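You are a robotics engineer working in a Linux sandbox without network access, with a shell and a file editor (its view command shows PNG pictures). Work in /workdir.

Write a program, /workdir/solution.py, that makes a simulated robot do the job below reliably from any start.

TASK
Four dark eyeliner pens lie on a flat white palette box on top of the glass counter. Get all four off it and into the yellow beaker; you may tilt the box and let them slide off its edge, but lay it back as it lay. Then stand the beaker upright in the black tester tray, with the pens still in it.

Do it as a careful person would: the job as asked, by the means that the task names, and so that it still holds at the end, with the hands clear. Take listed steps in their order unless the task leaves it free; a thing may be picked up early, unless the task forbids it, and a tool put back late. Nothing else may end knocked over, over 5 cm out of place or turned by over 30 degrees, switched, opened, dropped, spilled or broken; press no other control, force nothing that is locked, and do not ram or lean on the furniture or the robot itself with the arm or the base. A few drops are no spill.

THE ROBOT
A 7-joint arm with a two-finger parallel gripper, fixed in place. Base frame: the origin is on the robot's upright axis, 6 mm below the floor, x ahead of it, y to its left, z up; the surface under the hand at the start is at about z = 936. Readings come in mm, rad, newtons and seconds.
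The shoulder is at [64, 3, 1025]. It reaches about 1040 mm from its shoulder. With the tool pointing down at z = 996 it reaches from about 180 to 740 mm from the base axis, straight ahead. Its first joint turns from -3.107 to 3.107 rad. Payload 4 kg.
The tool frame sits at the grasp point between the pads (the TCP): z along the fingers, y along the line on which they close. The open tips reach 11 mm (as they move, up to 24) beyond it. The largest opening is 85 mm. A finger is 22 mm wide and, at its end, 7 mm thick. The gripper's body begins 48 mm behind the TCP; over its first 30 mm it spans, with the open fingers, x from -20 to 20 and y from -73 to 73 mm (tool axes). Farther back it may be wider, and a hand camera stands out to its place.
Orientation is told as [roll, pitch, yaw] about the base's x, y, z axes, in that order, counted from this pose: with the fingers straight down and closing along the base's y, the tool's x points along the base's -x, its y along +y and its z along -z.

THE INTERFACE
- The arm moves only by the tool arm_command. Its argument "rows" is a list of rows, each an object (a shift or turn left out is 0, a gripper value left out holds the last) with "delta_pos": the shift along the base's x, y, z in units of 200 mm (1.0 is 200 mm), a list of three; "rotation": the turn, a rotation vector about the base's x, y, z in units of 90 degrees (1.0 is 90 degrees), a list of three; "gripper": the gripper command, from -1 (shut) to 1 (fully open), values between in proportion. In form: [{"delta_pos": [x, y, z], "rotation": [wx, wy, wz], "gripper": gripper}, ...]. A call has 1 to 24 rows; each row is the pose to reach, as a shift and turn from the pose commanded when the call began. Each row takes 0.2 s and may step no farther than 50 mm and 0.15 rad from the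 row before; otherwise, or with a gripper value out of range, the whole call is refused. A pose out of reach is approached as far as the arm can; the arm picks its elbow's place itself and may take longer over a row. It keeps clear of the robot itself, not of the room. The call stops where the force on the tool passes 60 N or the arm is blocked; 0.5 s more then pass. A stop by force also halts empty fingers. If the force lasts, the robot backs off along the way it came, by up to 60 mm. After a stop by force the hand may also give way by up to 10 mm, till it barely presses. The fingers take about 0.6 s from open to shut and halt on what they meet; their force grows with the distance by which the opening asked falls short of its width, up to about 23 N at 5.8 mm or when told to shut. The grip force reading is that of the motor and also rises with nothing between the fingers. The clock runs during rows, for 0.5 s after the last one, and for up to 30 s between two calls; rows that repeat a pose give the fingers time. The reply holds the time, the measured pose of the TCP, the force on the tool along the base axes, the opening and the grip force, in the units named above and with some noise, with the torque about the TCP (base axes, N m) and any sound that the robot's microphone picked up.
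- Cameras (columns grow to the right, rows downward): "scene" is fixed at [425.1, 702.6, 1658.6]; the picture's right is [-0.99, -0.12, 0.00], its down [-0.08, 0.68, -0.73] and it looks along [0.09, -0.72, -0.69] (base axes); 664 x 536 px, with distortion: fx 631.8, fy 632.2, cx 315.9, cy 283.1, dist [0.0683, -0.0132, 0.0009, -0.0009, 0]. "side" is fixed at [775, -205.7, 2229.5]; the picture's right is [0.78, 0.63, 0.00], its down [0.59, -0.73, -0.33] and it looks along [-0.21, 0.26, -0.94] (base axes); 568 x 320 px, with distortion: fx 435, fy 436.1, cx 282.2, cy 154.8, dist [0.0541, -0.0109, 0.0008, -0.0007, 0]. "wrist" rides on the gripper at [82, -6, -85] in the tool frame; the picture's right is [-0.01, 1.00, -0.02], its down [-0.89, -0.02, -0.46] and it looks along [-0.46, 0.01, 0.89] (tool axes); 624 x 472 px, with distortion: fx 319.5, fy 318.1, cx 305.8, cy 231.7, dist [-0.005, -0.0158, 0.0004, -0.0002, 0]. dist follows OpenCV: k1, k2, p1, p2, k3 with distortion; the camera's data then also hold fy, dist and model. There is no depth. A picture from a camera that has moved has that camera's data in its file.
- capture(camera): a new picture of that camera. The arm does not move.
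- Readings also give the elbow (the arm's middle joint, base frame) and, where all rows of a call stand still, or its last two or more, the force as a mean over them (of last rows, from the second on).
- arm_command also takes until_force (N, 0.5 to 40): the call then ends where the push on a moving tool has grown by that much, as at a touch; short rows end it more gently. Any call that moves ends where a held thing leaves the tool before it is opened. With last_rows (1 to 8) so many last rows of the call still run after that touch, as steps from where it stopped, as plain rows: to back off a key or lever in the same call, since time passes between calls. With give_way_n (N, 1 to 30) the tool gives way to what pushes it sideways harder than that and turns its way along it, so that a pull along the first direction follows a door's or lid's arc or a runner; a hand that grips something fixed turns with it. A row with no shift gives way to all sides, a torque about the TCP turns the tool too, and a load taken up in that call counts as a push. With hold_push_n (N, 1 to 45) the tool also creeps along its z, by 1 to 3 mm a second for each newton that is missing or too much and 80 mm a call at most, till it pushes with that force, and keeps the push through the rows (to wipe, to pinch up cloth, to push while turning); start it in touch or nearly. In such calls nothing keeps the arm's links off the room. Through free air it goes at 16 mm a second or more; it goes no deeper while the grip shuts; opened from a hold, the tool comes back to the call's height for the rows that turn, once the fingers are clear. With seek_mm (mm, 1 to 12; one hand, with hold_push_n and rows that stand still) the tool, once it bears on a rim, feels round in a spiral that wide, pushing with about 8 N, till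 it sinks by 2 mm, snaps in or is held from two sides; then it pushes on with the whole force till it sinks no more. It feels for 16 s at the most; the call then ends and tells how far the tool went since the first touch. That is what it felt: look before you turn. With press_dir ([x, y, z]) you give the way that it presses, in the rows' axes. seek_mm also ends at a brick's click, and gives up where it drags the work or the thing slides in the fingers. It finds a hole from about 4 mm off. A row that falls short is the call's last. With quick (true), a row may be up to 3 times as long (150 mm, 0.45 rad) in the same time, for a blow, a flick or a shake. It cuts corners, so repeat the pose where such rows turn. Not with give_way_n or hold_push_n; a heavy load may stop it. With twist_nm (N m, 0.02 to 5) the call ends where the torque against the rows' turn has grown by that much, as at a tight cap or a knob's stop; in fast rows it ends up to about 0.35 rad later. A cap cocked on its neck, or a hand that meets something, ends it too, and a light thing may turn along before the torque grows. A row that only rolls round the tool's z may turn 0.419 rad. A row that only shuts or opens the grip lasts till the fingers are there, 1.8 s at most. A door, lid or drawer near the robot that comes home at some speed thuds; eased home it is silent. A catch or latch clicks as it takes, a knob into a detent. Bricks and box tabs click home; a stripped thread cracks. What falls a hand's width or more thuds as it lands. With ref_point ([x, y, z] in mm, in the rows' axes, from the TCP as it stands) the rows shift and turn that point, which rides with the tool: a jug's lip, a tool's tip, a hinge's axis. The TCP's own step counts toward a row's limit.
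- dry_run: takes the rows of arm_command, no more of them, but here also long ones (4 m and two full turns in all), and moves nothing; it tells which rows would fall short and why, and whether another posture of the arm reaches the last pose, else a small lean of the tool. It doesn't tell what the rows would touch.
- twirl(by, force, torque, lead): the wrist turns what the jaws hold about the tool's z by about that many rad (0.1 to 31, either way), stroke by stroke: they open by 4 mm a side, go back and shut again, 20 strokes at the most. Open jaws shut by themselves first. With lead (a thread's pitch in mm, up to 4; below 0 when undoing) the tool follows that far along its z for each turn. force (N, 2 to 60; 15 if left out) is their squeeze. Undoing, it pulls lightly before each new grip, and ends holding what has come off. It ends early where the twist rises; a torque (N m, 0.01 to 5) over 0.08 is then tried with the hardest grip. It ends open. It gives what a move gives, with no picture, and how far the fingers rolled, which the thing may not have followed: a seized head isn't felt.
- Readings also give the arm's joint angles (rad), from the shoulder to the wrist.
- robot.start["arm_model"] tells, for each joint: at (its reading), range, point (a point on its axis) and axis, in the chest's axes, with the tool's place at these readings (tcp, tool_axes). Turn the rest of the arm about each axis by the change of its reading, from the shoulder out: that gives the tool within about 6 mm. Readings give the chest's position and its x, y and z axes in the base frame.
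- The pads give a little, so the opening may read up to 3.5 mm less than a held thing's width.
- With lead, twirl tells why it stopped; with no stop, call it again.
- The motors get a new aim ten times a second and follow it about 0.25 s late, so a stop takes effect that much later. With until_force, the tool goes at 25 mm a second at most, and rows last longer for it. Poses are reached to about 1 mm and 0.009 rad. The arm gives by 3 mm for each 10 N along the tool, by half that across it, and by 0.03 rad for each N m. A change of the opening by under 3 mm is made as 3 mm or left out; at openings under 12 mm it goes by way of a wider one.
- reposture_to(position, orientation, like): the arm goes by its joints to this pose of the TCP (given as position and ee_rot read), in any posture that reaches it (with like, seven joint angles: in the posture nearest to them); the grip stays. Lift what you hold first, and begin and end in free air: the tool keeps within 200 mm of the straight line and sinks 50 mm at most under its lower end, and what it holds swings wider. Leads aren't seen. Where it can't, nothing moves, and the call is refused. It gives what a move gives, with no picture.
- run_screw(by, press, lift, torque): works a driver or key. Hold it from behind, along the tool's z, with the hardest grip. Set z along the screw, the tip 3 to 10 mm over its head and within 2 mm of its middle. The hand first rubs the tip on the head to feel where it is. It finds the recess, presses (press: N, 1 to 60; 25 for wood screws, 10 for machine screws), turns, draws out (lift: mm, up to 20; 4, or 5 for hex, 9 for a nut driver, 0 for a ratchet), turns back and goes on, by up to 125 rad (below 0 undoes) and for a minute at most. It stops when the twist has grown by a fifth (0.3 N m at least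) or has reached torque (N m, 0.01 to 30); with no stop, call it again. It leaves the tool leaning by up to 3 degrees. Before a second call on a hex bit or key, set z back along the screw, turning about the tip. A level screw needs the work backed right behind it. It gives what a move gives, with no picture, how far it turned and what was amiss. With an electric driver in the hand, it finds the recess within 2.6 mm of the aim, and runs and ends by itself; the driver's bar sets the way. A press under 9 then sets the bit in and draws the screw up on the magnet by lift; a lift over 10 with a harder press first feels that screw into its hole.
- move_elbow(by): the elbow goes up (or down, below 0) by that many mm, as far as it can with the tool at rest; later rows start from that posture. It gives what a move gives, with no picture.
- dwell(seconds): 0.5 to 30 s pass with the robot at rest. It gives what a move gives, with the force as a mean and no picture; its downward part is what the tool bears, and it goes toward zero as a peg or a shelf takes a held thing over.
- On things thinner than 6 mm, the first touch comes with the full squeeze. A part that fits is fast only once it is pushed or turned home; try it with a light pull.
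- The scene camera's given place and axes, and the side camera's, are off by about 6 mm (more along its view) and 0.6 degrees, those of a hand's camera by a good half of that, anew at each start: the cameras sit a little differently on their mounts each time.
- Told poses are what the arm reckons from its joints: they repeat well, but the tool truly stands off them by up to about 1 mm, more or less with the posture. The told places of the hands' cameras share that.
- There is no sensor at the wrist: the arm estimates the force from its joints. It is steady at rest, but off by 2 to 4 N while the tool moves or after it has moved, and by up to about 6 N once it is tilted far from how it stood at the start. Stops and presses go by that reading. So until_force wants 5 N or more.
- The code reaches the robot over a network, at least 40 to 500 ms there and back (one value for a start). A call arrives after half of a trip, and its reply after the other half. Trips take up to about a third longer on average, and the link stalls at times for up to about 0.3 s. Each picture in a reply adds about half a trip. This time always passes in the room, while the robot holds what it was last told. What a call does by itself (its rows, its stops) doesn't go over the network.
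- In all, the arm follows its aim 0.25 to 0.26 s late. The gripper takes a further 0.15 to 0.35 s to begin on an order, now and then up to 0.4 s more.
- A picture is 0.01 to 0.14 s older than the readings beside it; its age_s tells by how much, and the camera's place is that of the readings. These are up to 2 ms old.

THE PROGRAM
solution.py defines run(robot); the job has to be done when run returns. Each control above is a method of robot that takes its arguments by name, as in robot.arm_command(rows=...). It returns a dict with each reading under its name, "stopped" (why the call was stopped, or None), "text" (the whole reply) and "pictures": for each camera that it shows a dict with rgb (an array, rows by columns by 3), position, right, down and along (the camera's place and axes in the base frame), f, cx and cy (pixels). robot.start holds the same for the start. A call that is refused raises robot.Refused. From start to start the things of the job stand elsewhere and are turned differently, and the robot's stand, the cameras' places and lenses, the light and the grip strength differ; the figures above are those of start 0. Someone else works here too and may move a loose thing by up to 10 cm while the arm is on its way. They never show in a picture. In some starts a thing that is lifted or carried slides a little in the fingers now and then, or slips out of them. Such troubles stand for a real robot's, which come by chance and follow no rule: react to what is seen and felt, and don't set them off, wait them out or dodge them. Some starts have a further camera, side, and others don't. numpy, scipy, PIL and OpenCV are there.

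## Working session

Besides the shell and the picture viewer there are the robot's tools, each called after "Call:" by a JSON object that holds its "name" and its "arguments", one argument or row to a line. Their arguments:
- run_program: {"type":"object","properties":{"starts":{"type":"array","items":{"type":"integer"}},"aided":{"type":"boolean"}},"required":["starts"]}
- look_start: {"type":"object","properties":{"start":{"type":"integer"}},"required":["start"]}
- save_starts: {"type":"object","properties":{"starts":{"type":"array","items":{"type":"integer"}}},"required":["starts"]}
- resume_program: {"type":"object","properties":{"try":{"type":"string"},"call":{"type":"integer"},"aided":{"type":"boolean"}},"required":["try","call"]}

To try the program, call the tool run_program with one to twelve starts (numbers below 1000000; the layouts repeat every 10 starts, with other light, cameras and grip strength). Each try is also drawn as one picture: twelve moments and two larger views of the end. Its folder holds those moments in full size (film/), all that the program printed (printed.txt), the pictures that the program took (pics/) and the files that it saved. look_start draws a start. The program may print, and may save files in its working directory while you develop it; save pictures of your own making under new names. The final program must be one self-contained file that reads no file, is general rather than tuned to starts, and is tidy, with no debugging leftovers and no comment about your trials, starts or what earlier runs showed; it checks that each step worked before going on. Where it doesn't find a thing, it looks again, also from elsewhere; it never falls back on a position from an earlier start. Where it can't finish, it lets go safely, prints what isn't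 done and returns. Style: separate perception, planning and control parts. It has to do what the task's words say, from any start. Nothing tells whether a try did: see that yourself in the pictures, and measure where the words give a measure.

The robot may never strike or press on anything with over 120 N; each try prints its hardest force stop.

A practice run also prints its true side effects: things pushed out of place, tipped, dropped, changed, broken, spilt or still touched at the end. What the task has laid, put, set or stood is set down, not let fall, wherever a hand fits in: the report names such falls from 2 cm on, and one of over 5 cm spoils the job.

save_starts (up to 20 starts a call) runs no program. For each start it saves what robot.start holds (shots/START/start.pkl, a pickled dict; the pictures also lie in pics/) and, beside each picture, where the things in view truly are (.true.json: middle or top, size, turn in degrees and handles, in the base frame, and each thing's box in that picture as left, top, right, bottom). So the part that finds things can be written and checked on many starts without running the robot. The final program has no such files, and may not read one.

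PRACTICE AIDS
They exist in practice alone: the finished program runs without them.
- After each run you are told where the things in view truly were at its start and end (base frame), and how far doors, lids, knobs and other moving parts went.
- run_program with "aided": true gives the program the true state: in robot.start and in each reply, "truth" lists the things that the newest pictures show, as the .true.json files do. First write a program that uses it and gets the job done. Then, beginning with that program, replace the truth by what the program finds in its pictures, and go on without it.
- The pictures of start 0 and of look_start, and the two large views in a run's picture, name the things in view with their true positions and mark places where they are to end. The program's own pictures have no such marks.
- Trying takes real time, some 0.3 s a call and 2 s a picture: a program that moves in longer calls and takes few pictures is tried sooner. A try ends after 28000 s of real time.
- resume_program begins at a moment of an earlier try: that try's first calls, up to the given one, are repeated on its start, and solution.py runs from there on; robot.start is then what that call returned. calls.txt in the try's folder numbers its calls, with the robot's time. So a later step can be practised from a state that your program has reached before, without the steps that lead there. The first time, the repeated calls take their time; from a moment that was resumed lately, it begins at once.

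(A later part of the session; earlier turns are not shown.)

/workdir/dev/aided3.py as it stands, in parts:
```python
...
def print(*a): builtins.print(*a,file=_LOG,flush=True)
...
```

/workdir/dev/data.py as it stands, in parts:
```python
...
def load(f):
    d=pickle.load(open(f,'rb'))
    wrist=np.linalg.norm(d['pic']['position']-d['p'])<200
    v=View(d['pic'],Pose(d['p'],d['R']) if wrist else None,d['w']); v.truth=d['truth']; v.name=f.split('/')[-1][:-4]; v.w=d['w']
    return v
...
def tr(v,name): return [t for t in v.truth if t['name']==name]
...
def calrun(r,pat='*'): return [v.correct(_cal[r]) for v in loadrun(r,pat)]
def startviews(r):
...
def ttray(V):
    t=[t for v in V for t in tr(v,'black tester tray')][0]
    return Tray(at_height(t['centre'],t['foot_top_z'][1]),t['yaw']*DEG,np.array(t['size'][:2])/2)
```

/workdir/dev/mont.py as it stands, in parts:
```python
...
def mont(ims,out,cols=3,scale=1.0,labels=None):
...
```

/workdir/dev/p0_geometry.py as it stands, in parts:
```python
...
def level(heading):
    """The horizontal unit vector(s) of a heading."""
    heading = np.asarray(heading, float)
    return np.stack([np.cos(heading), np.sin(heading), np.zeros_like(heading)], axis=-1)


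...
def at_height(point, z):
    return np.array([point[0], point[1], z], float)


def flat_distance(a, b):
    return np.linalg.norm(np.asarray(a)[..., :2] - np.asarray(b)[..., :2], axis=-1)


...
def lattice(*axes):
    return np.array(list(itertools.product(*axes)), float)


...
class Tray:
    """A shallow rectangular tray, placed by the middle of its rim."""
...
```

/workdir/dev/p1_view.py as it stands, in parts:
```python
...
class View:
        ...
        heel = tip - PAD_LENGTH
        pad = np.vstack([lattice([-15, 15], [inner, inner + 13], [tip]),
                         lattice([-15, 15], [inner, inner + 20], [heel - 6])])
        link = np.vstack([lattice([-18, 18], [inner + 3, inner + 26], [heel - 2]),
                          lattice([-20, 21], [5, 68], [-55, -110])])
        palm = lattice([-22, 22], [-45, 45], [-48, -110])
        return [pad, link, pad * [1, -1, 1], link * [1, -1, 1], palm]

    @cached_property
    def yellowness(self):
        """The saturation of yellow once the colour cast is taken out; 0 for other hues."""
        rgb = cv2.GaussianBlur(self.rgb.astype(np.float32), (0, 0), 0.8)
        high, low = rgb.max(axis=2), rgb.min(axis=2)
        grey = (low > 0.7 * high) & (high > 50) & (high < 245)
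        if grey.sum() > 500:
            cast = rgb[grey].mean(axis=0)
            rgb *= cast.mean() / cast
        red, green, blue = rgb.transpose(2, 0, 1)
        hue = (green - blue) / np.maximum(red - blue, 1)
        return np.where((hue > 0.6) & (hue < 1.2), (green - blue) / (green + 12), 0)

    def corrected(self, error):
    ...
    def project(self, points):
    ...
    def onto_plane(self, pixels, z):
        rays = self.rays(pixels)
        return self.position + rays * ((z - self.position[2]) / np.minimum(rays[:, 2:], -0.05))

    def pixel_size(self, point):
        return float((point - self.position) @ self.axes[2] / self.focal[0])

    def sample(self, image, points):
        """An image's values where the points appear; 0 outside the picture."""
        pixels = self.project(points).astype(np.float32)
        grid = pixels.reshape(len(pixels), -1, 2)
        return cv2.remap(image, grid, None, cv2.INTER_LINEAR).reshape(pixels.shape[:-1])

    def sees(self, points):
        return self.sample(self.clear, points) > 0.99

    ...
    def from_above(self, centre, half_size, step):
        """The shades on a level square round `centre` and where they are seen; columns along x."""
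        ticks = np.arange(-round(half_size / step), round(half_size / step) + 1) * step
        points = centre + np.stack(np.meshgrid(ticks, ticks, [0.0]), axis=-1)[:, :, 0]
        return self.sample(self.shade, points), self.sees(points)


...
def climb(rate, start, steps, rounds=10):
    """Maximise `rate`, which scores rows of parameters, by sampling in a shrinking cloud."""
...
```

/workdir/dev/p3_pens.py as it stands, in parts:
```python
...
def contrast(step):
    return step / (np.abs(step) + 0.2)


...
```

```bash
cd /workdir; cat dev/p2_beaker.py dev/p3_pens.py
```

```text
# ======================================================================================
# Perception: the beaker
# ======================================================================================

def yellow_patches(view, pixel_size):
    """Masks of the solid yellow patches, at several levels of saturation."""
    def disc(diameter):
        size = max(3, int(diameter / pixel_size) | 1)
        return cv2.getStructuringElement(cv2.MORPH_ELLIPSE, (size, size))

    for threshold in (0.32, 0.42, 0.52):
        mask = (view.yellowness > threshold).astype(np.uint8)
        mask = cv2.morphologyEx(mask, cv2.MORPH_CLOSE, disc(3))
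        mask = cv2.morphologyEx(mask, cv2.MORPH_OPEN, disc(7))
        for contour in cv2.findContours(mask, cv2.RETR_EXTERNAL, cv2.CHAIN_APPROX_NONE)[0]:
            if cv2.contourArea(contour) * pixel_size ** 2 > 1200:
                yield cv2.fillConvexPoly(np.zeros_like(mask), cv2.convexHull(contour), 1) > 0


def spot_beakers(view, model):
    """Yellow patches shaped like an upright beaker, as (likeness, beaker), the best first."""
    z = model.foot[2] + model.height / 2

    def place_of(mask):
        return view.onto_plane([np.argwhere(mask).mean(axis=0)[::-1]], z)[0]

    found = []
    for patch in yellow_patches(view, max(view.position[2] - z, 150) / view.focal[0]):
        seen_at = place_of(patch)
        beaker, likeness = replace(model, foot=at_height(seen_at, model.foot[2])), 0.0
        for _ in range(4):
            shape = view.silhouette(beaker.outline()) & (view.clear > 0)
            if not shape.any():
                break
            likeness = (shape & patch).sum() / (shape | patch).sum()
            beaker = replace(beaker, foot=beaker.foot + at_height(seen_at - place_of(shape), 0))
        if likeness > 0.62 and 250 < np.hypot(*beaker.foot[:2]) < 1000:
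            found.append((likeness, beaker))
    return sorted(found, key=lambda item: -item[0])


def guess_beaker(views, model):
    """The rough place of the beaker on which the views agree best."""
    found = [item for view in views for item in spot_beakers(view, model)]
    groups = [[(likeness, other) for likeness, other in found
               if flat_distance(other.foot, beaker.foot) < 70] for _, beaker in found]
    if not groups:
        return None
    best = max(groups, key=lambda group: sum(likeness ** 4 for likeness, _ in group))
    return replace(model, foot=np.mean([beaker.foot for _, beaker in best], axis=0))


def outline_rays(view, beaker):
    """Lines of sight that graze the beaker: the outer edge of the yellow near its outline."""
    hull = cv2.convexHull(view.project(beaker.outline()).astype(np.float32))[:, 0]
    closed = np.vstack([hull, hull[:1]])
    run = np.r_[0, np.cumsum(np.linalg.norm(np.diff(closed, axis=0), axis=1))]
    stations = np.linspace(0, run[-1], 140, endpoint=False)
    points = np.column_stack([np.interp(stations, run, closed[:, k]) for k in (0, 1)])
    outward = unit(np.roll(points, -1, axis=0) - np.roll(points, 1, axis=0))[:, ::-1] * [1, -1]
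    outward *= np.sign(((points - points.mean(axis=0)) * outward).sum(axis=1))[:, None]
    span = 12 / view.pixel_size(beaker.foot + UP * beaker.height / 2)
    offsets = np.arange(-span - 4, span + 4, 0.5)
    lines = (points[:, None] + offsets[:, None] * outward[:, None]).astype(np.float32)

    def along(image):
        return cv2.remap(image.astype(np.float32), lines, None, cv2.INTER_LINEAR)

    yellow, clear = along(view.yellowness > 0.3), along(view.clear)
    chroma = along(view.rgb[..., :2].min(axis=2)) - along(view.rgb[..., 2])
    pixels = []
    for line, inside, seen, colour in zip(lines, yellow, clear, chroma):
        edge = int(np.argmax(np.cumsum(inside - 0.5)))
        if 8 <= edge < len(offsets) - 8 and seen[edge - 6:edge + 7].min() > 0.99:
            fall = np.maximum(-np.diff(colour[edge - 6:edge + 7]), 0) ** 2 + 1e-6
            pixels.append(np.average(line[edge - 6:edge + 6] + line[edge - 5:edge + 7], 0, fall) / 2)
    return view.rays(pixels) if pixels else np.zeros((0, 3))


def grazing_gaps(origin, rays, beaker):
    """By how much rays miss the beaker's outline; negative where they cut into it."""
    shares = np.linspace(0, 1, 24)
    slopes = (rays[:, :2] / np.minimum(rays[:, 2:], -0.02))[:, None]
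    drops = (beaker.foot[2] + shares * beaker.height - origin[2])[:, None]
    off_axis = origin[:2] + slopes * drops - beaker.foot[:2]
    radii = beaker.radius * (beaker.TAPER + (1 - beaker.TAPER) * shares)
    slant = (unit(off_axis) * slopes).sum(axis=2)
    return ((np.linalg.norm(off_axis, axis=2) - radii) / np.sqrt(1 + slant ** 2)).min(axis=1)


def fit_beaker(views, guess, with_size=False):
    """Fit an upright beaker to the yellow outlines; None where they don't bear it out."""
    first = np.r_[guess.foot, guess.height, guess.radius]
    free = 5 if with_size else 2
    doubt = np.array([200, 200, 30, 30, 10])[:free]

    def build(values):
        values = np.r_[values, first[free:]]
        return Beaker(values[:3], values[3], values[4])

    def gaps(values, rays):
        return np.concatenate([grazing_gaps(view.position, some, build(values))
                               for view, some in zip(views, rays)])

    values = first[:free]
    for tolerance in (6.0, 2.0, 0.7):
        rays = [outline_rays(view, build(values)) for view in views]
        values = least_squares(lambda v: np.r_[gaps(v, rays), (v - first[:free]) / doubt], values,
                               loss="cauchy", f_scale=tolerance, max_nfev=30).x
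    agreeing = np.abs(gaps(values, rays)) < 2.0
    if agreeing.sum() < 35 * len(views) or agreeing.mean() < 0.55:
        return None
    return build(values)


def find_beaker(view, known):
    """The beaker in one view, where it was last seen or else wherever it now stands."""
    found = fit_beaker([view], known)
    if found is not None:
        return found
    fits = (fit_beaker([view], guess) for _, guess in spot_beakers(view, known))
    return next((fit for fit in fits if fit is not None), None)


# ======================================================================================
# Perception: the pens
# ======================================================================================

PEN_SCORE = 0.42


def contrast(step):
    return step / (np.abs(step) + 0.2)


def pen_cues(view, ends, on_black=False):
    """How well rods (rows of two ends) show a pen's flanks, ring and ends, and how blotchy they are."""
    first, span = ends[:, 0], ends[:, 1] - ends[:, 0]
    length = np.linalg.norm(span, axis=1)[:, None, None]
    along = unit(span)
    across = unit(np.cross(along, first - view.position))
    facing = np.cross(along, across)
    radius = 0.92 * Pen.SLENDERNESS * length
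    margin = max(1.2, 1.3 * view.pixel_size(ends.mean(axis=(0, 1))))

    def probe(ahead, aside, out=0.0):
        ahead, aside, out = np.broadcast_arrays(ahead, aside, out)
        points = first[:, None, None] + sum(amount[..., None] * axis[:, None, None] for amount, axis
                                            in ((ahead, along), (aside, across), (out, facing)))
        return view.sample(view.shade, points), view.sees(points)

    shares = np.r_[np.linspace(0.06, 0.35, 7), np.linspace(0.47, 0.95, 11)][:, None]
    width = radius * np.interp(shares, [0.05, 0.3], [0.86, 1.0])
    shade, seen = probe(shares * length, width * [-1, -1, -0.45, 0, 0.45, 1, 1]
                        + margin * np.array([-1, 0.8, 0, 0, 0, -0.8, 1]))
    seen = seen.all(axis=2)
    if on_black:
        steps = shade[..., [2, 4]] - np.minimum(shade[..., [0, 6]], shade[..., [1, 5]])
    else:
        steps = shade[..., [0, 6]] - shade[..., [1, 5]]
    count = np.maximum(seen.sum(axis=1), 14)
    both = (contrast(steps) * seen[..., None]).sum(axis=1) / count[:, None]
    flanks = (both.mean(axis=1) + both.min(axis=1)) / 2
    jumps = np.abs(np.diff(shade[..., 2:5], axis=1)).mean(axis=2) * (seen[:, 1:] & seen[:, :-1])
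    blotches = np.clip(jumps - 0.06, 0, 0.3).sum(axis=1) / count

    shade, seen = probe(Pen.RING_AT * length + (margin + 2) * np.array([[-1], [0], [1]]),
                        radius * [-0.55, 0, 0.55], radius * [0.83, 1, 0.83])
    ring = contrast(shade[:, 1] - shade[:, [0, 2]].max(axis=1)).mean(axis=1) * seen[:, 1, 1]

    cosines = (unit(ends - view.position) * along[:, None]).sum(axis=2).repeat(2, axis=1)[..., None]
    bulge = 0.5 * radius * np.abs(cosines) / np.sqrt(1.01 - cosines ** 2)
    shade, seen = probe(length * [[0], [0], [1], [1]] + bulge * [[-1], [-1], [1], [1]]
                        + (margin + 0.3) * np.array([[-1], [1], [1], [-1]]), radius * [-0.4, 0, 0.4])
    steps = (shade[:, 0::2] - shade[:, 1::2]) * (-1 if on_black else 1)
    tips = (contrast(steps) * seen[:, 0::2]).mean(axis=(1, 2))
    return flanks, ring, tips, blotches


def pen_scores(view, ends, on_black=False):
    flanks, ring, tips, blotches = pen_cues(view, ends, on_black)
    return 0.35 * flanks + 0.2 * ring + 0.3 * np.minimum(flanks, ring) + 0.15 * tips - 2 * blotches


def ring_spots(view, centre, half_size):
    """Short bright dashes across dark stretches, on a level plane: their places and headings."""
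    shade, seen = view.from_above(centre, half_size, 1.0)
    headings = np.arange(0, 180, 10) * DEG
    responses = []
    for heading in headings:
        x, y = np.meshgrid(np.arange(-22, 23), np.arange(-22, 23))
        ahead = np.abs(x * np.cos(heading) + y * np.sin(heading))
        aside = np.abs(y * np.cos(heading) - x * np.sin(heading))
        dash = (np.clip(1.2 - ahead, 0, 1) * (aside < 4))[17:-17, 17:-17]
        smooth = cv2.filter2D(shade, -1, (dash / dash.sum()).astype(np.float32))
        stretch = (aside < 0.55) & (ahead > 4) & (ahead < 22)
        responses.append(smooth - cv2.dilate(smooth, stretch.astype(np.uint8)))
    best = np.max(responses, axis=0) * seen
    rows, columns = np.nonzero((best > 0.05) & (best == cv2.dilate(best, np.ones((9, 9), np.uint8))))
    strongest = np.argsort(-best[rows, columns])[:150]
    rows, columns = rows[strongest], columns[strongest]
    places = centre + np.column_stack([columns - len(best) // 2, rows - len(best) // 2, 0 * rows])
    return places, headings[np.argmax(responses, axis=0)[rows, columns]]


def lies_in(tray, point):
    return tray is not None and bool(tray.outside(point) < 0)


def settle_pen(view, pen, on_black):
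    """Shift, turn and stretch a level pen till it fits one view best."""
    def build(rows):
        half = level(heading_of(pen.direction) + rows[:, 2]) * (pen.length + rows[:, 3:]) / 2
        centre = pen.centre + rows[:, :1] * pen.direction + rows[:, 1:2] * np.cross(UP, pen.direction)
        return np.stack([centre - half, centre + half], axis=1)

    def rate(rows):
        return pen_scores(view, build(rows), on_black) - 2 * (rows[:, 3] / pen.length) ** 2

    best, _ = climb(rate, np.zeros(4), [1, 1, 1.5 * DEG, 0], rounds=4)
    stretches = best + np.outer(np.linspace(-0.14, 0.14, 29) * pen.length, [0.5 - Pen.RING_AT, 0, 0, 1])
    best, score = climb(rate, stretches[np.argmax(rate(stretches))], [0.6, 0.5, 0.5 * DEG, 1], rounds=4)
    return Pen(build(best[None])[0], score)


def distinct(pens):
    """Of pens that are the same one, keep the first."""
    kept = []
    for pen in pens:
        if all(other.distance(pen.centre) > 2 or abs(other.direction @ pen.direction) < 0.95
               for other in kept):
            kept.append(pen)
    return kept


def find_pens(view, z, length, tray=None):
    """The pens that one view shows lying at about height z, the clearest first."""
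    centre = view.onto_plane([view.middle], z)[0]
    places, headings = ring_spots(view, centre, min(330, 0.55 * view.shape[1] * view.pixel_size(centre)))
    trials = lattice(np.r_[-15:16:2.5, 165:196:2.5] * DEG, [-1.5, 0, 1.5], [-1, 0, 1])
    found = []
    for place, heading in zip(places, headings):
        along = level(heading + trials[:, 0])
        nearer = (view.position - place) / (view.position[2] - z) * Pen.SLENDERNESS * length * 0.8
        ring = place + trials[:, 1:2] * np.cross(UP, along) + (trials[:, 2] + along @ nearer)[:, None] * along
        ends = ring[:, None] + along[:, None] * length * np.array([[-Pen.RING_AT], [1 - Pen.RING_AT]])
        for on_black in {False, lies_in(tray, place)}:
            scores = pen_scores(view, ends, on_black)
            if scores.max() > PEN_SCORE / 2:
                found.append(settle_pen(view, Pen(ends[np.argmax(scores)]), on_black))
    return distinct(sorted((pen for pen in found if pen.score > PEN_SCORE), key=lambda pen: -pen.score))


def locate_pen(view, others, pen, heights, tray=None):
    """Find the heights of the ends of a pen seen in `view`; the score is that in the other views."""
    sights = (pen.ends - view.position) / (pen.ends[:, 2:] - view.position[2])
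    grounds = {False, lies_in(tray, pen.centre)}

    def build(rows):
        levels = rows[:, :1] + rows[:, 1:] * [-1, 1]
        return pen.ends + sights * (levels - pen.ends[:, 2])[..., None]

    def scores(rows):
        return np.array([np.max([pen_scores(other, build(rows), on_black) for on_black in grounds], axis=0)
                         for other in others])

    def rate(rows):
        return scores(rows).mean(axis=0) - 0.004 * np.abs(rows[:, 1])

    trials = lattice(np.arange(*heights, 1.5), np.arange(-16, 17, 2))
    best, _ = climb(rate, trials[np.argmax(rate(trials))], [1, 1], rounds=3)
    return Pen(build(best[None])[0], float(scores(best[None]).max()))


def find_held_pen(view, pen, pivot):
    """The pen between the pads, in tool axes: it may have slid, and swung about `pivot`."""
    def build(rows):
        turns = Rotation.from_rotvec(rows[:, 1:] * [0, 1, 0]).as_matrix()
        slid = pen.ends - pivot + rows[:, :1, None] * pen.direction
        return pivot + slid @ turns.transpose(0, 2, 1)

    def rate(rows):
        cues = [pen_cues(view, view.tool.to_base(build(rows) + [0, aside, 0])) for aside in (-1, 0, 1)]
        fit = np.max([0.5 * flanks + 0.25 * ring + 0.5 * tips - blotches
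                      for flanks, ring, tips, blotches in cues], axis=0)
        return fit - 0.001 * np.abs(rows[:, 0]) - 0.05 * np.abs(rows[:, 1])

    trials = lattice(np.arange(-45, 19, 1.0), np.arange(-45, 16, 1.5) * DEG)
    best, score = climb(rate, trials[np.argmax(rate(trials))], [0.7, DEG], rounds=3)
    return Pen(build(best[None])[0], score)
```

```bash
cd /workdir; cat dev/base.py dev/aided2.py dev/data.py dev/t_pens.py dev/mont.py
```

```text
import numpy as np, pickle
from scipy.spatial.transform import Rotation as Rot
D=np.radians
UP=np.array([0,0,1.])
np.set_printoptions(precision=2,suppress=True,linewidth=200)
class Kin:
    def __init__(s, start):
        m=start['arm_model']
        s.at=np.array(m['at']); s.rng=np.array(m['range']); s.pt=np.array(m['point']); s.ax=np.array(m['axis'])
        s.ax/=np.linalg.norm(s.ax,axis=1)[:,None]
        s.tcp=np.array(m['tcp']); s.R=np.array(m['tool_axes']).T
        s.o=np.array(start['chest position']); s.C=np.array(start['chest axes']).T
    def fk(s,q):
        R=s.C.copy(); t=s.o.copy(); P=[];A=[]
        for i in range(7):
            P.append(R@s.pt[i]+t); A.append(R@s.ax[i])
            Ri=Rot.from_rotvec(s.ax[i]*(q[i]-s.at[i])).as_matrix()
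            t=t+R@(s.pt[i]-Ri@s.pt[i]); R=R@Ri
        return R@s.tcp+t, R@s.R, np.array(P), np.array(A)
    def ik(s,p,R,q0,fix3=True):
        q=np.array(q0,float)
        for it in range(200):
            pp,RR,P,A=s.fk(q)
            e=np.r_[(p-pp)/300,Rot.from_matrix(R@RR.T).as_rotvec()]
            if np.linalg.norm(e)<1e-4: return q,True
            J=np.vstack([np.cross(A,pp-P).T/300,A.T])
            if fix3: J[:,2]=0
            dq=J.T@np.linalg.solve(J@J.T+1e-3*np.eye(6),e)
            q+=dq*min(1,0.3/np.abs(dq).max())
        return q,False
def hv(a): return np.array([np.cos(a),np.sin(a),0])
def frame(heading,tilt):
    h=hv(heading)
    z=np.sin(tilt)*h-np.cos(tilt)*UP; x=np.cos(tilt)*h+np.sin(tilt)*UP
    return np.c_[x,np.cross(z,x),z]
R0=np.diag([-1.,1,-1])

class Quit(Exception): pass
class Arm:
    def __init__(s,robot):
        s.r=robot; s.K=Kin(robot.start); s.g=1.0; s.calls=0; s.n=0; s.hook=None; s.take(robot.start)
    def take(s,r,tag=None):
        s.calls+=1
        s.last=r; s.p=np.array(r['position']); s.R=Rot.from_euler('xyz',r['ee_rot']).as_matrix()@R0
        s.q=np.array(r['joint angles']); s.w=r['gripper_width']
        if tag: print(tag,'t',r['t'],s.p,'q',s.q,'F',r['contact_force'],'w',s.w,r['gripper_force'],(r['stopped'] or '')[:90],{k:v for k,v in r.items() if k not in s.r.start and k[:6] not in('joints','stoppe','mean f')})
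        if s.hook: s.hook(r)
        if s.calls>160 or r['t']>420: raise Quit('budget')
        return r
    def move(s,p=None,R=None,v=200,w=0.7,width=None,tag='mv',**kw):
        p=s.p if p is None else np.array(p,float); R=s.R if R is None else R
        if p[2]<935 or not 200<np.hypot(*p[:2])<1000: raise Quit(f'bad target {p}')
        if width is not None: s.g=float(np.clip(width/42.5-1,-1,1))
        for _ in range(3):
            d=p-s.p; rv=Rot.from_matrix(R@s.R.T).as_rotvec()
            n=max(1,int(np.ceil(max(np.linalg.norm(d)/(v*.2),np.linalg.norm(rv)/(w*.2)))))
            rows=[dict(delta_pos=list(d*k/n/200),rotation=list(rv*k/n/(np.pi/2)),gripper=s.g) for k in range(1,min(n,24)+1)]
            r=s.take(s.r.arm_command(rows=rows,**kw),tag)
            if n<=24 or r['stopped']: break
        return r
    def grip(s,width,n=2):
        s.g=float(np.clip(width/42.5-1,-1,1))
        return s.take(s.r.arm_command(rows=[dict(gripper=s.g)]*n),'grip')
    def repost(s,p,R,seed):
        q,ok=s.K.ik(np.array(p),R,seed)
        return s.take(s.r.reposture_to(position=list(map(float,p)),orientation=list(Rot.from_matrix(R@R0.T).as_euler('xyz')),like=list(q)),'repost')
    def cap(s,cam,tag):
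        r=s.r.capture(camera=cam)
        pic=r['pictures'][cam]
        pickle.dump(dict(pic=pic,truth=r.get('truth'),p=s.p,R=s.R,w=s.w),open(f'c{s.n:02d}_{tag}.pkl','wb')); s.n+=1
        if s.hook: s.hook(r)
        return r
_LOG=open('log.txt','w')
import builtins
def print(*a): builtins.print(*a,file=_LOG,flush=True)
def run(robot):
    try: job(robot)
    except Quit as e: print('QUIT',e)
def job(robot):
    A=Arm(robot)
    W={'pens':[]}
    def upd(r):
        t=r.get('truth')
        if not t: return
        for x in t:
            n=x['name']
            if n in ('staff beaker','black tester tray','price gun') or (n=='eyeshadow palette box' and x['centre'][2]>920):
                if n in W and np.linalg.norm(np.subtract(W[n]['centre'],x['centre']))>2: print('  MOVED',n,W[n]['centre'],x['centre'],x['yaw'],x['tilt'],A.R.T@(x['centre']-A.p))
                W[n]=x
        pens=[x for x in t if x['name']=='eyeliner']
        for x in pens:
            if not any(x['centre']==y['centre'] for y in W['pens']):
                print('  pen',x['centre'],x['yaw'],x['tilt'],'tool',A.R.T@(x['centre']-A.p))
        W['pens']=pens
    A.hook=upd
    upd(robot.start)
    c=np.mean([x['centre'] for x in W['pens']],0); z0=W['staff beaker']['foot_top_z'][0]
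    h=D(W['pens'][0]['yaw']+90)
    B=lambda: np.array(W['staff beaker']['centre'])
    T=lambda: np.array(W['black tester tray']['centre'])
    azi=lambda P: np.arctan2(P[1],P[0]-60)
    az=azi(B())
    A.repost(np.r_[(B()-hv(az)*210)[:2],z0+290],frame(az,D(27)),[az,.2,0,1.3,0,1.2,0])
    A.cap('wrist','survey'); A.cap('scene','survey')
    if 'black tester tray' not in W:
        t=[x for x in robot.start['truth'] if x['name']=='tester tray'][0]; W['black tester tray']=dict(centre=t['top'])
    def traylook():
        A.move(np.r_[(T()-hv(azi(T()))*70)[:2],z0+170],frame(azi(T()),D(27)),width=85); A.cap('wrist','tray')
    def toplook():
        R=frame(azi(B()),D(38))
        p=np.r_[B()[:2],z0+290]-R@[82,-5,-85]
        A.move(p,R,width=85,tag='top')
        if abs(A.q[2])>0.3: A.repost(p,R,[azi(B()),.5,0,1.3,0,.7,0])
        A.cap('wrist','top')
    traylook()
    g=D(30); lean=D(8)
    for i in range(5):
        toplook()
        pens=[x for x in W['pens'] if np.linalg.norm((x['centre']-B())[:2])>40 and x['centre'][2]>z0+15]
        if not pens: break
        c=np.mean([x['centre'] for x in pens],0)
        A.move(c-hv(h)*55+UP*130,frame(h,g),tag='overbox'); A.cap('wrist','box')
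        for k in range(2):
            pens=[x for x in W['pens'] if np.linalg.norm((x['centre']-B())[:2])>40 and x['centre'][2]>z0+15]
            pen=max(pens,key=lambda x:np.hypot(*x['centre'][:2])); L=pen['size'][2]
            if k and np.linalg.norm(P-pen['centre'])<2: break
            P=np.array(pen['centre'])
            hp=D(pen['yaw']+90)
            if abs(hp-h)>D(40): raise Quit('turned pen')
            R=frame(hp,g); u=hv(hp)
            Gt=np.array([-11,0,24.])+R.T@UP*5.5+R.T@u*3
            G=P-u*(L/2-16)
            A.move(G-R@Gt+UP*30,R,width=30,tag='pre'); A.cap('wrist','pre')
        A.move(G-R@Gt-UP*6,R,v=15,until_force=5,tag='touch')
        print('touch dz',A.p-(G-R@Gt))
        A.move(A.p+UP*1.0,v=20)
        A.grip(0)
        Gt=A.R.T@(G-A.p); ut=A.R.T@u; tip=Gt+ut*(L-16); print('Gt',Gt)
        def lost():
            if A.w<8 or A.last['stopped'] and 'force' not in A.last['stopped']:
                print('LOST'); A.cap('wrist','lost'); A.grip(85,4); A.cap('scene','lost'); A.move(np.r_[A.p[:2],z0+200]); return True
        A.move(A.p+UP*40,v=80,tag='lift')
        if lost(): continue
        A.cap('wrist','held')
        top=W['staff beaker']['foot_top_z'][1]
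        hi=azi(B())+D(30); Ri=frame(hi+np.pi,-(np.pi/2-g-lean)); ui=Ri@ut
        side=np.cross(UP,hv(hi))
        A.move(np.r_[A.p[:2],z0+130],tag='up')
        if lost(): continue
        A.move(np.r_[B()[:2],top+15]-hv(hi)*85-Ri@tip,Ri,tag='carry')
        if lost(): continue
        A.cap('wrist','preins')
        offs=[(-12,17),(-12,-17),(-12,17),(-12,-17),(-20,0),(0,20),(0,-20)]
        for off in offs[i:i+3]:
            f=np.r_[B()[:2],z0+10]+hv(hi)*off[0]+side*off[1]
            A.move(np.r_[f[:2],top+30]-Ri@tip,Ri,v=100,tag='above')
            if A.w<8: break
            A.move(f-Ri@tip,Ri,v=50,until_force=6,tag='insert')
            if (A.p+A.R@tip)[2]<z0+40: break
        else: raise Quit('no way in')
        if lost(): continue
        A.cap('wrist','ins')
        A.grip(26,3)
        A.move(A.p-Ri[:,2]*40+UP*25,v=80,tag='back')
        A.move(A.p+UP*50,tag='up')
    traylook()
    toplook()
    azb=azi(B())
    R=frame(azb,D(55)); G=np.r_[B()[:2],z0+58]-hv(azb)*4
    A.move(G-R[:,2]*90+UP*50,R)
    A.move(G-R[:,2]*90,R); A.cap('wrist','prebeaker')
    G2=np.r_[B()[:2],z0+58]-hv(azb)*4
    if np.linalg.norm(G2-G)>2: G=G2; A.move(G-R[:,2]*90,R)
    A.move(G,R,v=40,until_force=7); A.cap('wrist','around')
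    A.grip(0)
    A.move(A.p+UP*42,v=60); A.cap('wrist','heldb'); A.cap('scene','heldb')
    azt=azi(T()); R=frame(azt,D(55))
    A.move(np.r_[T()[:2],A.p[2]]-hv(azt)*4,R,v=100); A.cap('wrist','overtray')
    A.move(A.p-UP*46,v=20,until_force=6,tag='setdown')
    A.grip(85,3)
    A.move(A.p-R[:,2]*90,v=60); A.cap('wrist','end')
    A.move(A.p+UP*100)
    toplook()
import pickle,glob,sys,time,json
for _f in sorted(glob.glob('/workdir/dev/p[0-9]*.py')): exec(compile(open(_f).read(),_f,'exec'))
sys.path.insert(0,'/workdir/dev')
from mont import mont
np.set_printoptions(precision=1,suppress=True,linewidth=200)
def load(f):
    d=pickle.load(open(f,'rb'))
    wrist=np.linalg.norm(d['pic']['position']-d['p'])<200
    v=View(d['pic'],Pose(d['p'],d['R']) if wrist else None,d['w']); v.truth=d['truth']; v.name=f.split('/')[-1][:-4]; v.w=d['w']
    return v
def loadrun(r,pat='*'):
    return [v for v in map(load,sorted(glob.glob(f'{r}/c??_{pat}.pkl'))) if v.tool is not None]
def tr(v,name): return [t for t in v.truth if t['name']==name]
import os
_cal=pickle.load(open('/workdir/dev/cal.pkl','rb')) if os.path.exists('/workdir/dev/cal.pkl') else {}
def calrun(r,pat='*'): return [v.correct(_cal[r]) for v in loadrun(r,pat)]
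def startviews(r):
    out=[]
    for cam in ('scene','side','wrist'):
        f=f'{r}/pics/000_{cam}'
        if not os.path.exists(f+'.json'): continue
        pic=json.load(open(f+'.json')); pic['rgb']=cv2.imread(f+'.png')[...,::-1]
        tool=None
        if cam=='wrist':
            R=np.diag([-1.,1,-1]); tool=Pose(np.array(pic['position'])-R@[80,0,-82],R)
        v=View(pic,tool); v.name=cam; out.append(v)
    return out
def tpen(t):
    u=level((t['yaw']+90)*DEG)*t['size'][2]/2
    return Pen(np.array([t['centre']-u,t['centre']+u]))
def ttray(V):
    t=[t for v in V for t in tr(v,'black tester tray')][0]
    return Tray(at_height(t['centre'],t['foot_top_z'][1]),t['yaw']*DEG,np.array(t['size'][:2])/2)
exec(open('/workdir/dev/data.py').read())
PEN_SCORE=0.2
import collections
S=collections.defaultdict(list);F=[];T=[]
for r in sorted(glob.glob('runs/005*'))+sorted(glob.glob('runs/004*')):
    V=calrun(r); tray=ttray(V); z0=tr(V[0],'staff beaker')[0]['foot_top_z'][0]
    for v in (V if '005' in r else V[:5]):
        t0=time.time(); P=find_pens(v,z0+15,114,tray); T.append(time.time()-t0)
        used=set()
        for t in tr(v,'eyeliner'):
            p=tpen(t); c=v.onto_plane(v.project(p.centre[None]),z0+15)[0]
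            m=[i for i,q in enumerate(P) if flat_distance(q.centre,c)<9]
            used|=set(m)
            if v.sees(np.linspace(*p.ends,10)).mean()<0.9: continue
            kind='tray' if lies_in(tray,p.centre) else 'box' if p.centre[2]>z0+15 else 'glass'
            S[kind,v.name[4:9]].append(P[m[0]].score if m else 0)
        F+=[(round(q.score,2),r[5:],v.name,q.centre[:2].round(),lies_in(tray,q.centre),np.ravel(pen_cues(v,q.ends[None]))*10) for i,q in enumerate(P) if i not in used]
for k in sorted(S): print(k,len(S[k]),(np.sort(S[k])[:9]*100).astype(int),int(100*np.median(S[k])))
F.sort(key=lambda x:-x[0])
for f in F[:10]: print(*f)
print(len(T),[sum(f[0]>x for f in F) for x in(.2,.25,.3,.35)],np.mean(T))
import sys,pickle,glob,cv2,numpy as np
def mont(ims,out,cols=3,scale=1.0,labels=None):
    H=max(i.shape[0] for i in ims);W=max(i.shape[1] for i in ims)
    rows=(len(ims)+cols-1)//cols
    M=np.zeros((H*rows,W*cols,3),np.uint8)
    for k,im in enumerate(ims):
        if im.ndim==2: im=np.dstack([im]*3)
        y,x=(k//cols)*H,(k%cols)*W
        M[y:y+im.shape[0],x:x+im.shape[1]]=im
        if labels: cv2.putText(M,str(labels[k]),(x+4,y+int(16/scale)),0,.55/scale,(255,0,0),max(1,int(1.5/scale)))
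    if scale!=1: M=cv2.resize(M,None,fx=scale,fy=scale,interpolation=cv2.INTER_AREA)
    cv2.imwrite(out,M[...,::-1])
if __name__=='__main__':
    fs=sys.argv[3:]
    ims=[pickle.load(open(f,'rb'))['pic']['rgb'] if f.endswith('pkl') else cv2.imread(f)[...,::-1] for f in fs]
    mont(ims,'pics/m.png',int(sys.argv[1]),float(sys.argv[2]),[f.split('/')[-1][:-4] for f in fs])
```

```bash
cd /workdir; ls runs/004_start0 runs/005_start21; python3 dev/mont.py 3 0.8 $(ls runs/004_start0/c0[0-9]_*.pkl | head -9)
```

```text
runs/004_start0:
c00_survey.pkl
c01_survey.pkl
c02_tray.pkl
c03_top.pkl
c04_box.pkl
c05_pre.pkl
c06_held.pkl
c07_preins.pkl
c08_ins.pkl
c09_top.pkl
c10_box.pkl
c11_pre.pkl
c12_held.pkl
c13_preins.pkl
c14_ins.pkl
c15_top.pkl
c16_box.pkl
c17_pre.pkl
c18_held.pkl
c19_preins.pkl
c20_ins.pkl
c21_top.pkl
c22_box.pkl
c23_pre.pkl
c24_held.pkl
c25_preins.pkl
c26_ins.pkl
c27_top.pkl
c28_tray.pkl
c29_top.pkl
c30_prebeaker.pkl
c31_around.pkl
c32_heldb.pkl
c33_heldb.pkl
c34_overtray.pkl
c35_end.pkl
c36_top.pkl
calls.txt
film
film.png
log.txt
pics
printed.txt
solution.py

runs/005_start21:
c00_survey.pkl
c01_survey.pkl
c02_ref0.pkl
c03_ref1.pkl
c04_ref2.pkl
c05_stray0.pkl
c06_stray1.pkl
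c07_stray2.pkl
c08_tray.pkl
c09_close0.pkl
c10_close1.pkl
c11_close0.pkl
c12_close1.pkl
c13_close0.pkl
c14_close1.pkl
c15_close0.pkl
c16_close1.pkl
calls.txt
film
film.png
log.txt
pics
printed.txt
solution.py
```

View /workdir/pics/m.png

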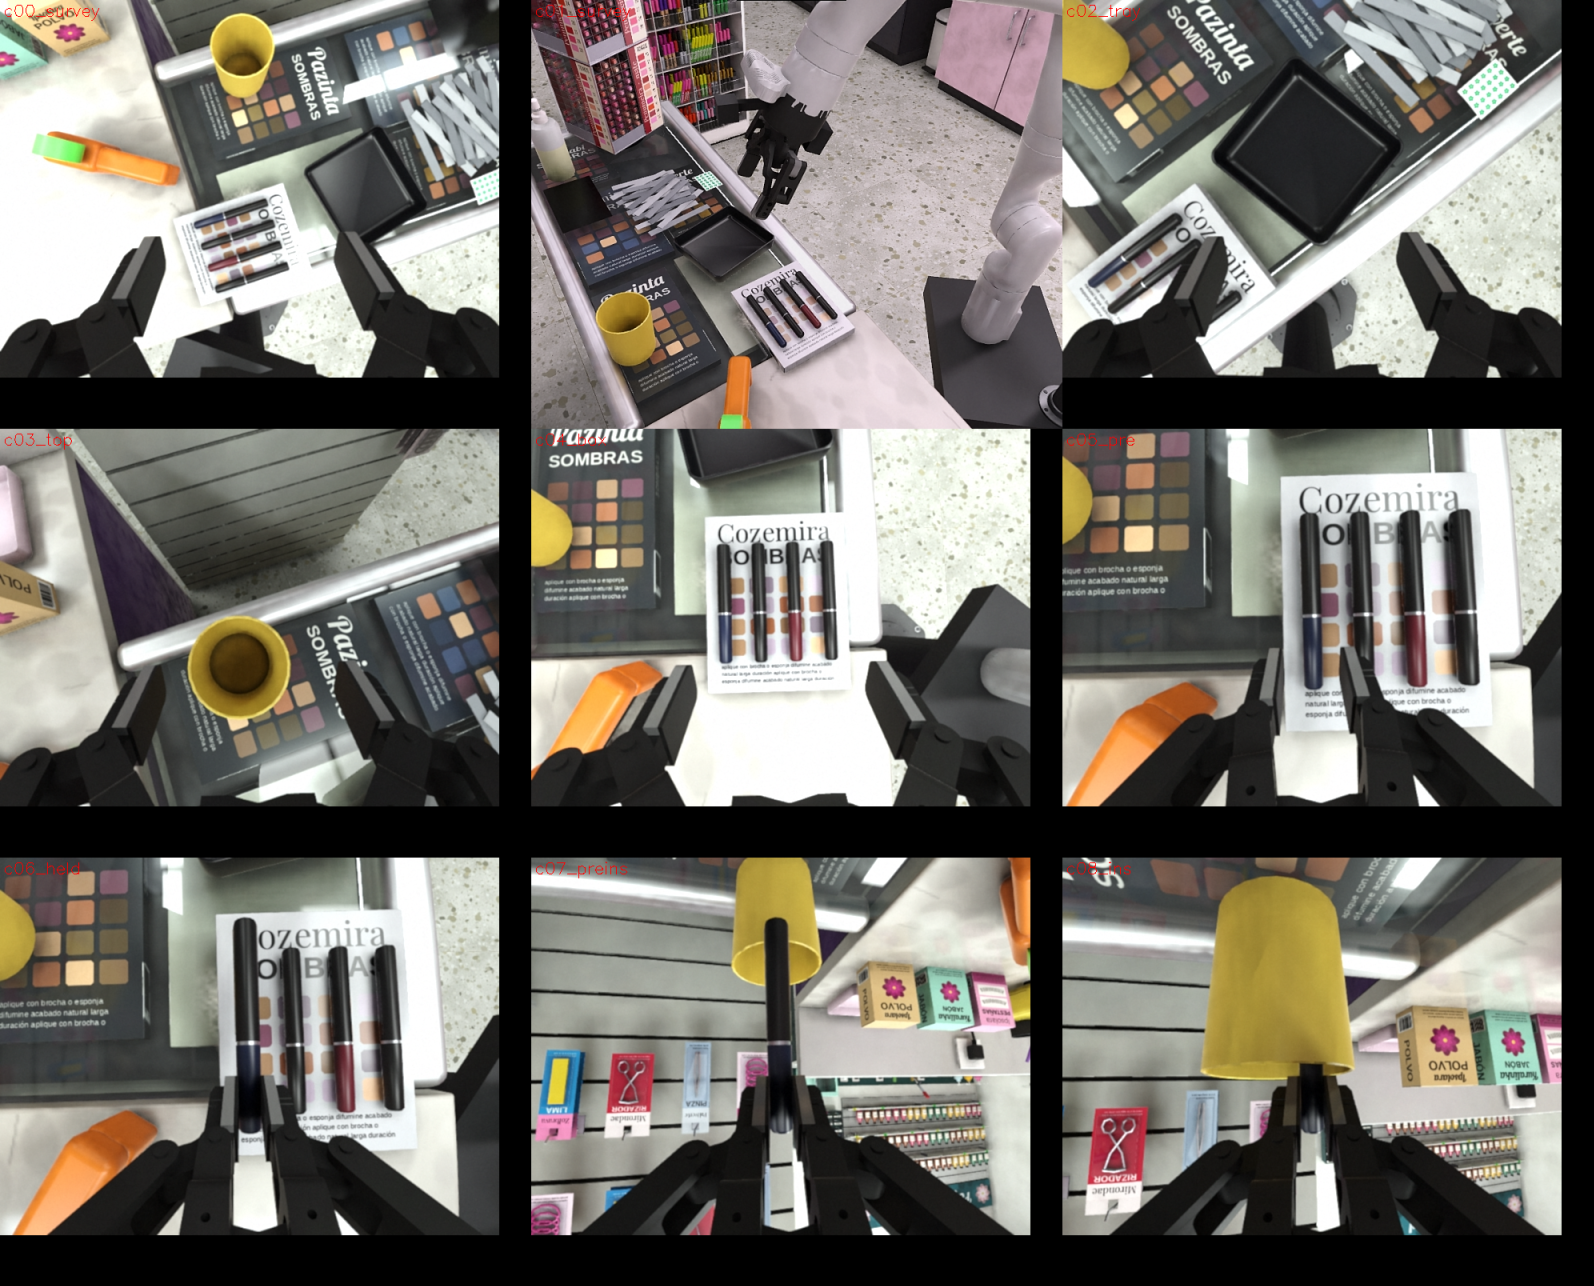

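```bash
cd /workdir; cat > dev/p4_tray.py <<'EOF'
# ======================================================================================
# Perception: the tray
# ======================================================================================

TRAY_SCORE = 0.4
TRAY_HALF_SIZE = 71.0


def tray_scores(view, rows):
    """How well rectangles (rows of x, y, z, heading, two half sizes) show a black, plain rim."""
    normals = level(rows[:, 3:4] + np.arange(4) * np.pi / 2)
    halves = rows[:, [4, 5, 4, 5]]
    middles = rows[:, None, :3] + normals * halves[..., None]
    spans = np.roll(normals, 1, axis=1) * (np.roll(halves, 1, axis=1) - 16)[..., None]
    edges = middles[:, :, None] + spans[:, :, None] * np.linspace(-1, 1, 16)[:, None]
    margin = max(1.5, 1.5 * view.pixel_size(rows[0, :3]))
    points = edges[:, :, :, None] + normals[:, :, None, None] * np.array([[margin], [-margin], [-9], [-14]])
    shade, seen = view.sample(view.shade, points), view.sees(points).all(axis=3)
    black = np.clip((view.usual_shade - 0.5 - shade[..., 1:].mean(axis=3)) / 0.4, 0, 1)
    sides = (contrast(shade[..., 0] - shade[..., 1]) * black * seen).sum(axis=2)
    sides /= np.maximum(seen.sum(axis=2), 10)
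    return (sides.mean(axis=1) + sides.min(axis=1)) / 2


def dark_squares(view, z):
    """Places and headings where a view shows four edges round a dark square of a tray's size."""
    step = 3.0
    centre = view.onto_plane([view.middle], z)[0]
    shade, seen = view.from_above(centre, min(600, 0.6 * view.shape[1] * view.pixel_size(centre)), step)
    black = np.clip((view.usual_shade - 0.5 - shade) / 0.4, 0, 1) * seen
    middle, reach = len(shade) // 2, round(TRAY_HALF_SIZE / step)
    found = []
    for degrees in range(0, 90, 3):
        turn = cv2.getRotationMatrix2D((middle, middle), degrees, 1)
        turned, dark = (cv2.warpAffine(image, turn, shade.shape) for image in (shade, black))
        sides = []
        for quarter in range(4):
            image = np.rot90(turned, quarter)
            edge = contrast(np.roll(image, 2, axis=0) - image) * np.rot90(dark, quarter)
            edge = cv2.dilate(cv2.blur(edge, (int(1.5 * reach), 1)), np.ones((7, 1), np.uint8))
            sides.append(np.rot90(np.roll(edge, reach - 1, axis=0), -quarter))
        score = (np.mean(sides, axis=0) + np.min(sides, axis=0)) * cv2.blur(dark, (2 * reach, 2 * reach))
        _, best, _, spot = cv2.minMaxLoc(cv2.blur(score, (3, 3)))
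        offset = (np.array(spot) - middle) * step @ level(np.array([degrees, degrees + 90]) * DEG)
        found.append((best, centre + offset, degrees * DEG))
    found.sort(key=lambda item: -item[0])
    return [(place, heading) for _, place, heading in found[:6]]


def settle_tray(view, place, heading):
    """Move each side of a square to the nearby edge, then polish the whole."""
    row = np.r_[place, heading, TRAY_HALF_SIZE, TRAY_HALF_SIZE]
    for side in (0, 1, 2, 3):
        outward = np.r_[level(heading + side * np.pi / 2), 0, 1 - side % 2, side % 2] / 2
        trials = row + np.outer(np.arange(-13, 13.5, 1.0), outward)
        row = trials[np.argmax(tray_scores(view, trials))]
    row, score = climb(lambda rows: tray_scores(view, rows), row, [1, 1, 0, 1.5 * DEG, 1, 1], rounds=5)
    return Tray(row[:3], row[3], row[4:], score)


def find_tray(view, z):
    """The tray in one view, with its rim taken to lie at height z."""
    trays = [settle_tray(view, place, heading) for place, heading in dark_squares(view, z)
             if 250 < np.hypot(*place[:2]) < 900]
    return max((tray for tray in trays if tray.score > TRAY_SCORE), key=lambda tray: tray.score, default=None)


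EOF
python3 - <<'EOF'
import re
p='/workdir/dev/p1_view.py'; s=open(p).read()
s=s.replace('''    @cached_property
    def yellowness''','''    @cached_property
    def usual_shade(self):
        return float(np.percentile(self.shade[self.clear > 0], 70))

    @cached_property
    def yellowness''')
open(p,'w').write(s)
EOF
cat > dev/t_tray.py <<'EOF'
exec(open('/workdir/dev/data.py').read())
TRAY_SCORE=0.0
import collections
S=collections.defaultdict(list);F=[];T=[]
for r in sorted(glob.glob('runs/005*'))+sorted(glob.glob('runs/004*')):
    V=calrun(r); tray=ttray(V); z0=tr(V[0],'staff beaker')[0]['foot_top_z'][0]
    for v in startviews(r)+[v for v in V if v.name[4:7] in('sur','ref','tra','str')]+[v for v in V if v.name[4:7] in('top','box')][:2]:
        t0=time.time(); t=find_tray(v,z0+28); T.append(time.time()-t0)
        c=tray.rim+lattice([-1,0,1],[-1,0,1])*tray.half_sizes@level([tray.heading,tray.heading+np.pi/2])
        vis=v.sees(c).mean()
        ok=t is not None and flat_distance(t.rim,tray.rim)<25
        if vis>0.85: S[v.name.split('_')[-1][:5]].append((t.score,flat_distance(t.rim,tray.rim),np.abs(np.sort(t.half_sizes)-np.sort(tray.half_sizes)).max()) if ok else (0,0,0))
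        if t is not None and not ok: F.append((round(t.score,2),r[5:],v.name,t.rim.round(),t.half_sizes,round(vis,2)))
for k in sorted(S): a=np.array(S[k]); print(k,len(a),(np.sort(a[:,0])[:9]*100).astype(int),int(100*np.median(a[:,0])),a[:,1:].max(0))
F.sort(key=lambda x:-x[0])
for f in F[:10]: print(*f)
print(len(T),np.mean(T))
EOF
timeout 550 python3 dev/t_tray.py
```

```text
ref0 5 [76 79 81 82 82] 81 [2.4 3.1]
ref1 3 [68 80 82] 80 [1.4 3.4]
scene 15 [41 65 66 66 66 68 69 72 73] 72 [19.7  5.6]
side 15 [67 75 76 78 79 80 81 81 81] 81 [11.5  7.3]
stray 9 [60 69 77 79 80 81 82 82 83] 80 [2.5 3.5]
surve 14 [63 77 79 79 80 80 80 81 81] 81 [2.2 3.1]
tray 25 [79 80 80 80 81 81 81 81 81] 82 [1.9 3.6]
wrist 4 [67 68 68 75] 68 [4.8 3.1]
0.55 004_start11 wrist [617.  -2. 952.] [80.1 67.4] 0.67
0.52 004_start4 wrist [631. 207. 951.] [81.  63.9] 0.67
0.5 004_start19 c04_box [679. 246. 951.] [74.9 80.3] 0.56
0.5 004_start4 c04_box [605. 244. 951.] [76.7 77.9] 0.67
0.48 005_start21 c06_stray1 [739. 168. 952.] [76.2 71.1] 0.78
0.47 005_start21 c03_ref1 [738. 168. 952.] [76.  70.9] 0.78
0.47 005_start23 c07_stray2 [562. 316. 961.] [76.9 70.2] 0.56
0.47 005_start28 c07_stray2 [683. 157. 966.] [65.6 67.1] 0.67
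0.47 004_start7 wrist [551. 282. 962.] [80.4 61.4] 0.11
0.45 005_start23 wrist [562. 278. 961.] [81.5 76.9] 0.33
135 0.28314033261051885
```

```bash
cd /workdir; cat > dev/t_top.py <<'EOF'
exec(open('/workdir/dev/data.py').read())
ims=[]
for r in ['runs/004_start0','runs/004_start5','runs/004_start8','runs/004_start12']:
    V=calrun(r,'top')
    for v in V[:5]:
        t=tr(v,'staff beaker')[0]; c=v.project(at_height(t['centre'],t['foot_top_z'][1])[None])[0].astype(int)
        s=np.s_[c[1]-75:c[1]+75,c[0]-75:c[0]+75]
        a=(255*(v.rgb[s]/255.)**0.6).astype(np.uint8); b=np.dstack([np.clip(v.yellowness[s]*300,0,255).astype(np.uint8)]*3)
        ims.append(np.hstack([a,b]))
mont(ims,'pics/m.png',5,1.0)
EOF
python3 dev/t_top.py; python3 - <<'EOF'
import pickle
s=pickle.load(open('/workdir/shots/0/start.pkl','rb'))
print(s['arm_model']['range']); print([k for k in s])
EOF
grep -E "^(touch|insert|carry|setdown|grip|lift) " runs/004_start5/log.txt | cut -c1-230 | head -24
```

```text
[[-3.05433, 3.05433], [-2.19911, 2.19911], [-3.05433, 3.05433], [0.03491, 2.53073], [-3.05433, 3.05433], [-2.04204, 2.04204], [-3.05433, 3.05433]]
['stopped', 'text', 't', 'position', 'ee_rot', 'contact_force', 'ft_torque', 'gripper_width', 'gripper_force', 'joint angles', 'elbow', 'chest position', 'chest axes', 'pictures', 'arm_model']
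touch t 26.4 [482.  239.5 972.6] q [ 1.35  0.62  0.85  1.57  0.08  1.1  -1.54] F [0.1, -0.6, 1.2] w 30.0 0.3 stopped in row 12: the force on the tool changed by as much as was asked; the commanded po {}
touch dz [ 0.04  0.1  -0.18]
grip t 29.5 [481.9 239.7 973.7] q [ 1.35  0.62  0.85  1.57  0.08  1.1  -1.54] F [-0.6, 0.0, 0.3] w 11.6 44.3  {}
lift t 31.1 [ 481.3  239.4 1013.7] q [ 1.36  0.57  0.87  1.5   0.1   1.2  -1.52] F [0.4, -0.1, -0.2] w 11.6 45.0  {}
carry t 37.6 [ 663.2  109.5 1143.2] q [ 0.42  0.38  0.82  1.56 -1.23  1.13 -1.59] F [1.8, 0.9, 1.7] w 11.6 44.9  {}
insert t 46.9 [ 703.5  171.8 1045.9] q [ 0.45  0.55  0.7   1.63 -1.46  0.95 -1.42] F [0.9, 0.1, 3.3] w 11.6 45.1 stopped in row 12: the force on the tool changed by as much as was asked; the commanded po {}
grip t 49.5 [ 703.7  171.7 1046. ] q [ 0.45  0.56  0.7   1.63 -1.45  0.96 -1.42] F [0.9, -0.2, 1.5] w 26.5 0.0  {}
touch t 71.6 [450.3 213.1 973. ] q [ 1.45  0.55  0.93  1.71  0.1   1.04 -1.55] F [0.3, -0.3, 1.8] w 30.5 0.0 stopped in row 12: the force on the tool changed by as much as was asked; the commanded po {}
touch dz [ 0.34 -0.3  -0.78]
grip t 74.5 [450.5 213.3 973.9] q [ 1.46  0.55  0.93  1.71  0.1   1.04 -1.56] F [0.8, -0.8, -0.6] w 11.6 44.5  {}
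lift t 76.0 [ 449.5  214.  1014.4] q [ 1.47  0.5   0.95  1.64  0.13  1.15 -1.54] F [0.0, -0.2, 0.6] w 11.6 45.1  {}
carry t 81.6 [ 662.9  111.  1140.6] q [ 0.45  0.4   0.87  1.56 -1.27  1.17 -1.57] F [0.7, 1.6, 1.6] w 11.6 45.0  {}
insert t 90.1 [ 725.2  150.1 1043.5] q [ 0.43  0.63  0.78  1.55 -1.5   1.06 -1.41] F [0.6, 2.2, 7.9] w 11.6 44.6  {}
grip t 93.2 [ 724.7  150.3 1043.7] q [ 0.43  0.63  0.78  1.56 -1.49  1.06 -1.41] F [-0.4, 1.7, 2.6] w 26.5 0.1  {}
touch t 114.6 [421.6 190.5 973.5] q [ 1.52  0.47  0.94  1.83  0.17  1.   -1.62] F [-1.3, -0.1, 2.5] w 30.0 0.5 stopped in row 12: the force on the tool changed by as much as was asked; the commanded po {}
touch dz [ 0.64  0.1  -0.28]
grip t 117.8 [421.6 190.7 974.6] q [ 1.53  0.47  0.94  1.83  0.18  1.01 -1.62] F [0.6, -0.7, -0.8] w 11.6 44.4  {}
lift t 119.4 [ 421.   190.5 1015.1] q [ 1.55  0.41  0.96  1.76  0.21  1.12 -1.61] F [-0.7, 0.3, 0.5] w 11.6 45.0  {}
carry t 125.5 [ 663.3  105.  1142.1] q [ 0.47  0.41  0.91  1.57 -1.28  1.18 -1.56] F [0.3, 0.3, 1.2] w 11.6 44.7  {}
insert t 134.1 [ 704.   168.  1043.6] q [ 0.5   0.59  0.81  1.63 -1.5   1.02 -1.41] F [1.4, -0.7, 3.4] w 11.6 44.7 stopped in row 12: the force on the tool changed by as much as was asked; the commanded po {}
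grip t 136.7 [ 703.7  168.7 1044. ] q [ 0.51  0.59  0.81  1.63 -1.5   1.02 -1.41] F [1.5, 0.2, 3.4] w 26.5 0.0  {}
touch t 158.5 [393.6 167.2 973.8] q [ 1.62  0.4   1.01  1.94  0.23  0.98 -1.67] F [-0.4, 0.0, 2.0] w 29.7 0.4 stopped in row 12: the force on the tool changed by as much as was asked; the commanded po {}
touch dz [ 0.64 -0.2  -0.98]
grip t 161.8 [393.7 167.1 975.1] q [ 1.63  0.4   1.01  1.94  0.23  0.98 -1.67] F [0.3, 0.3, -0.6] w 11.6 44.8  {}
```

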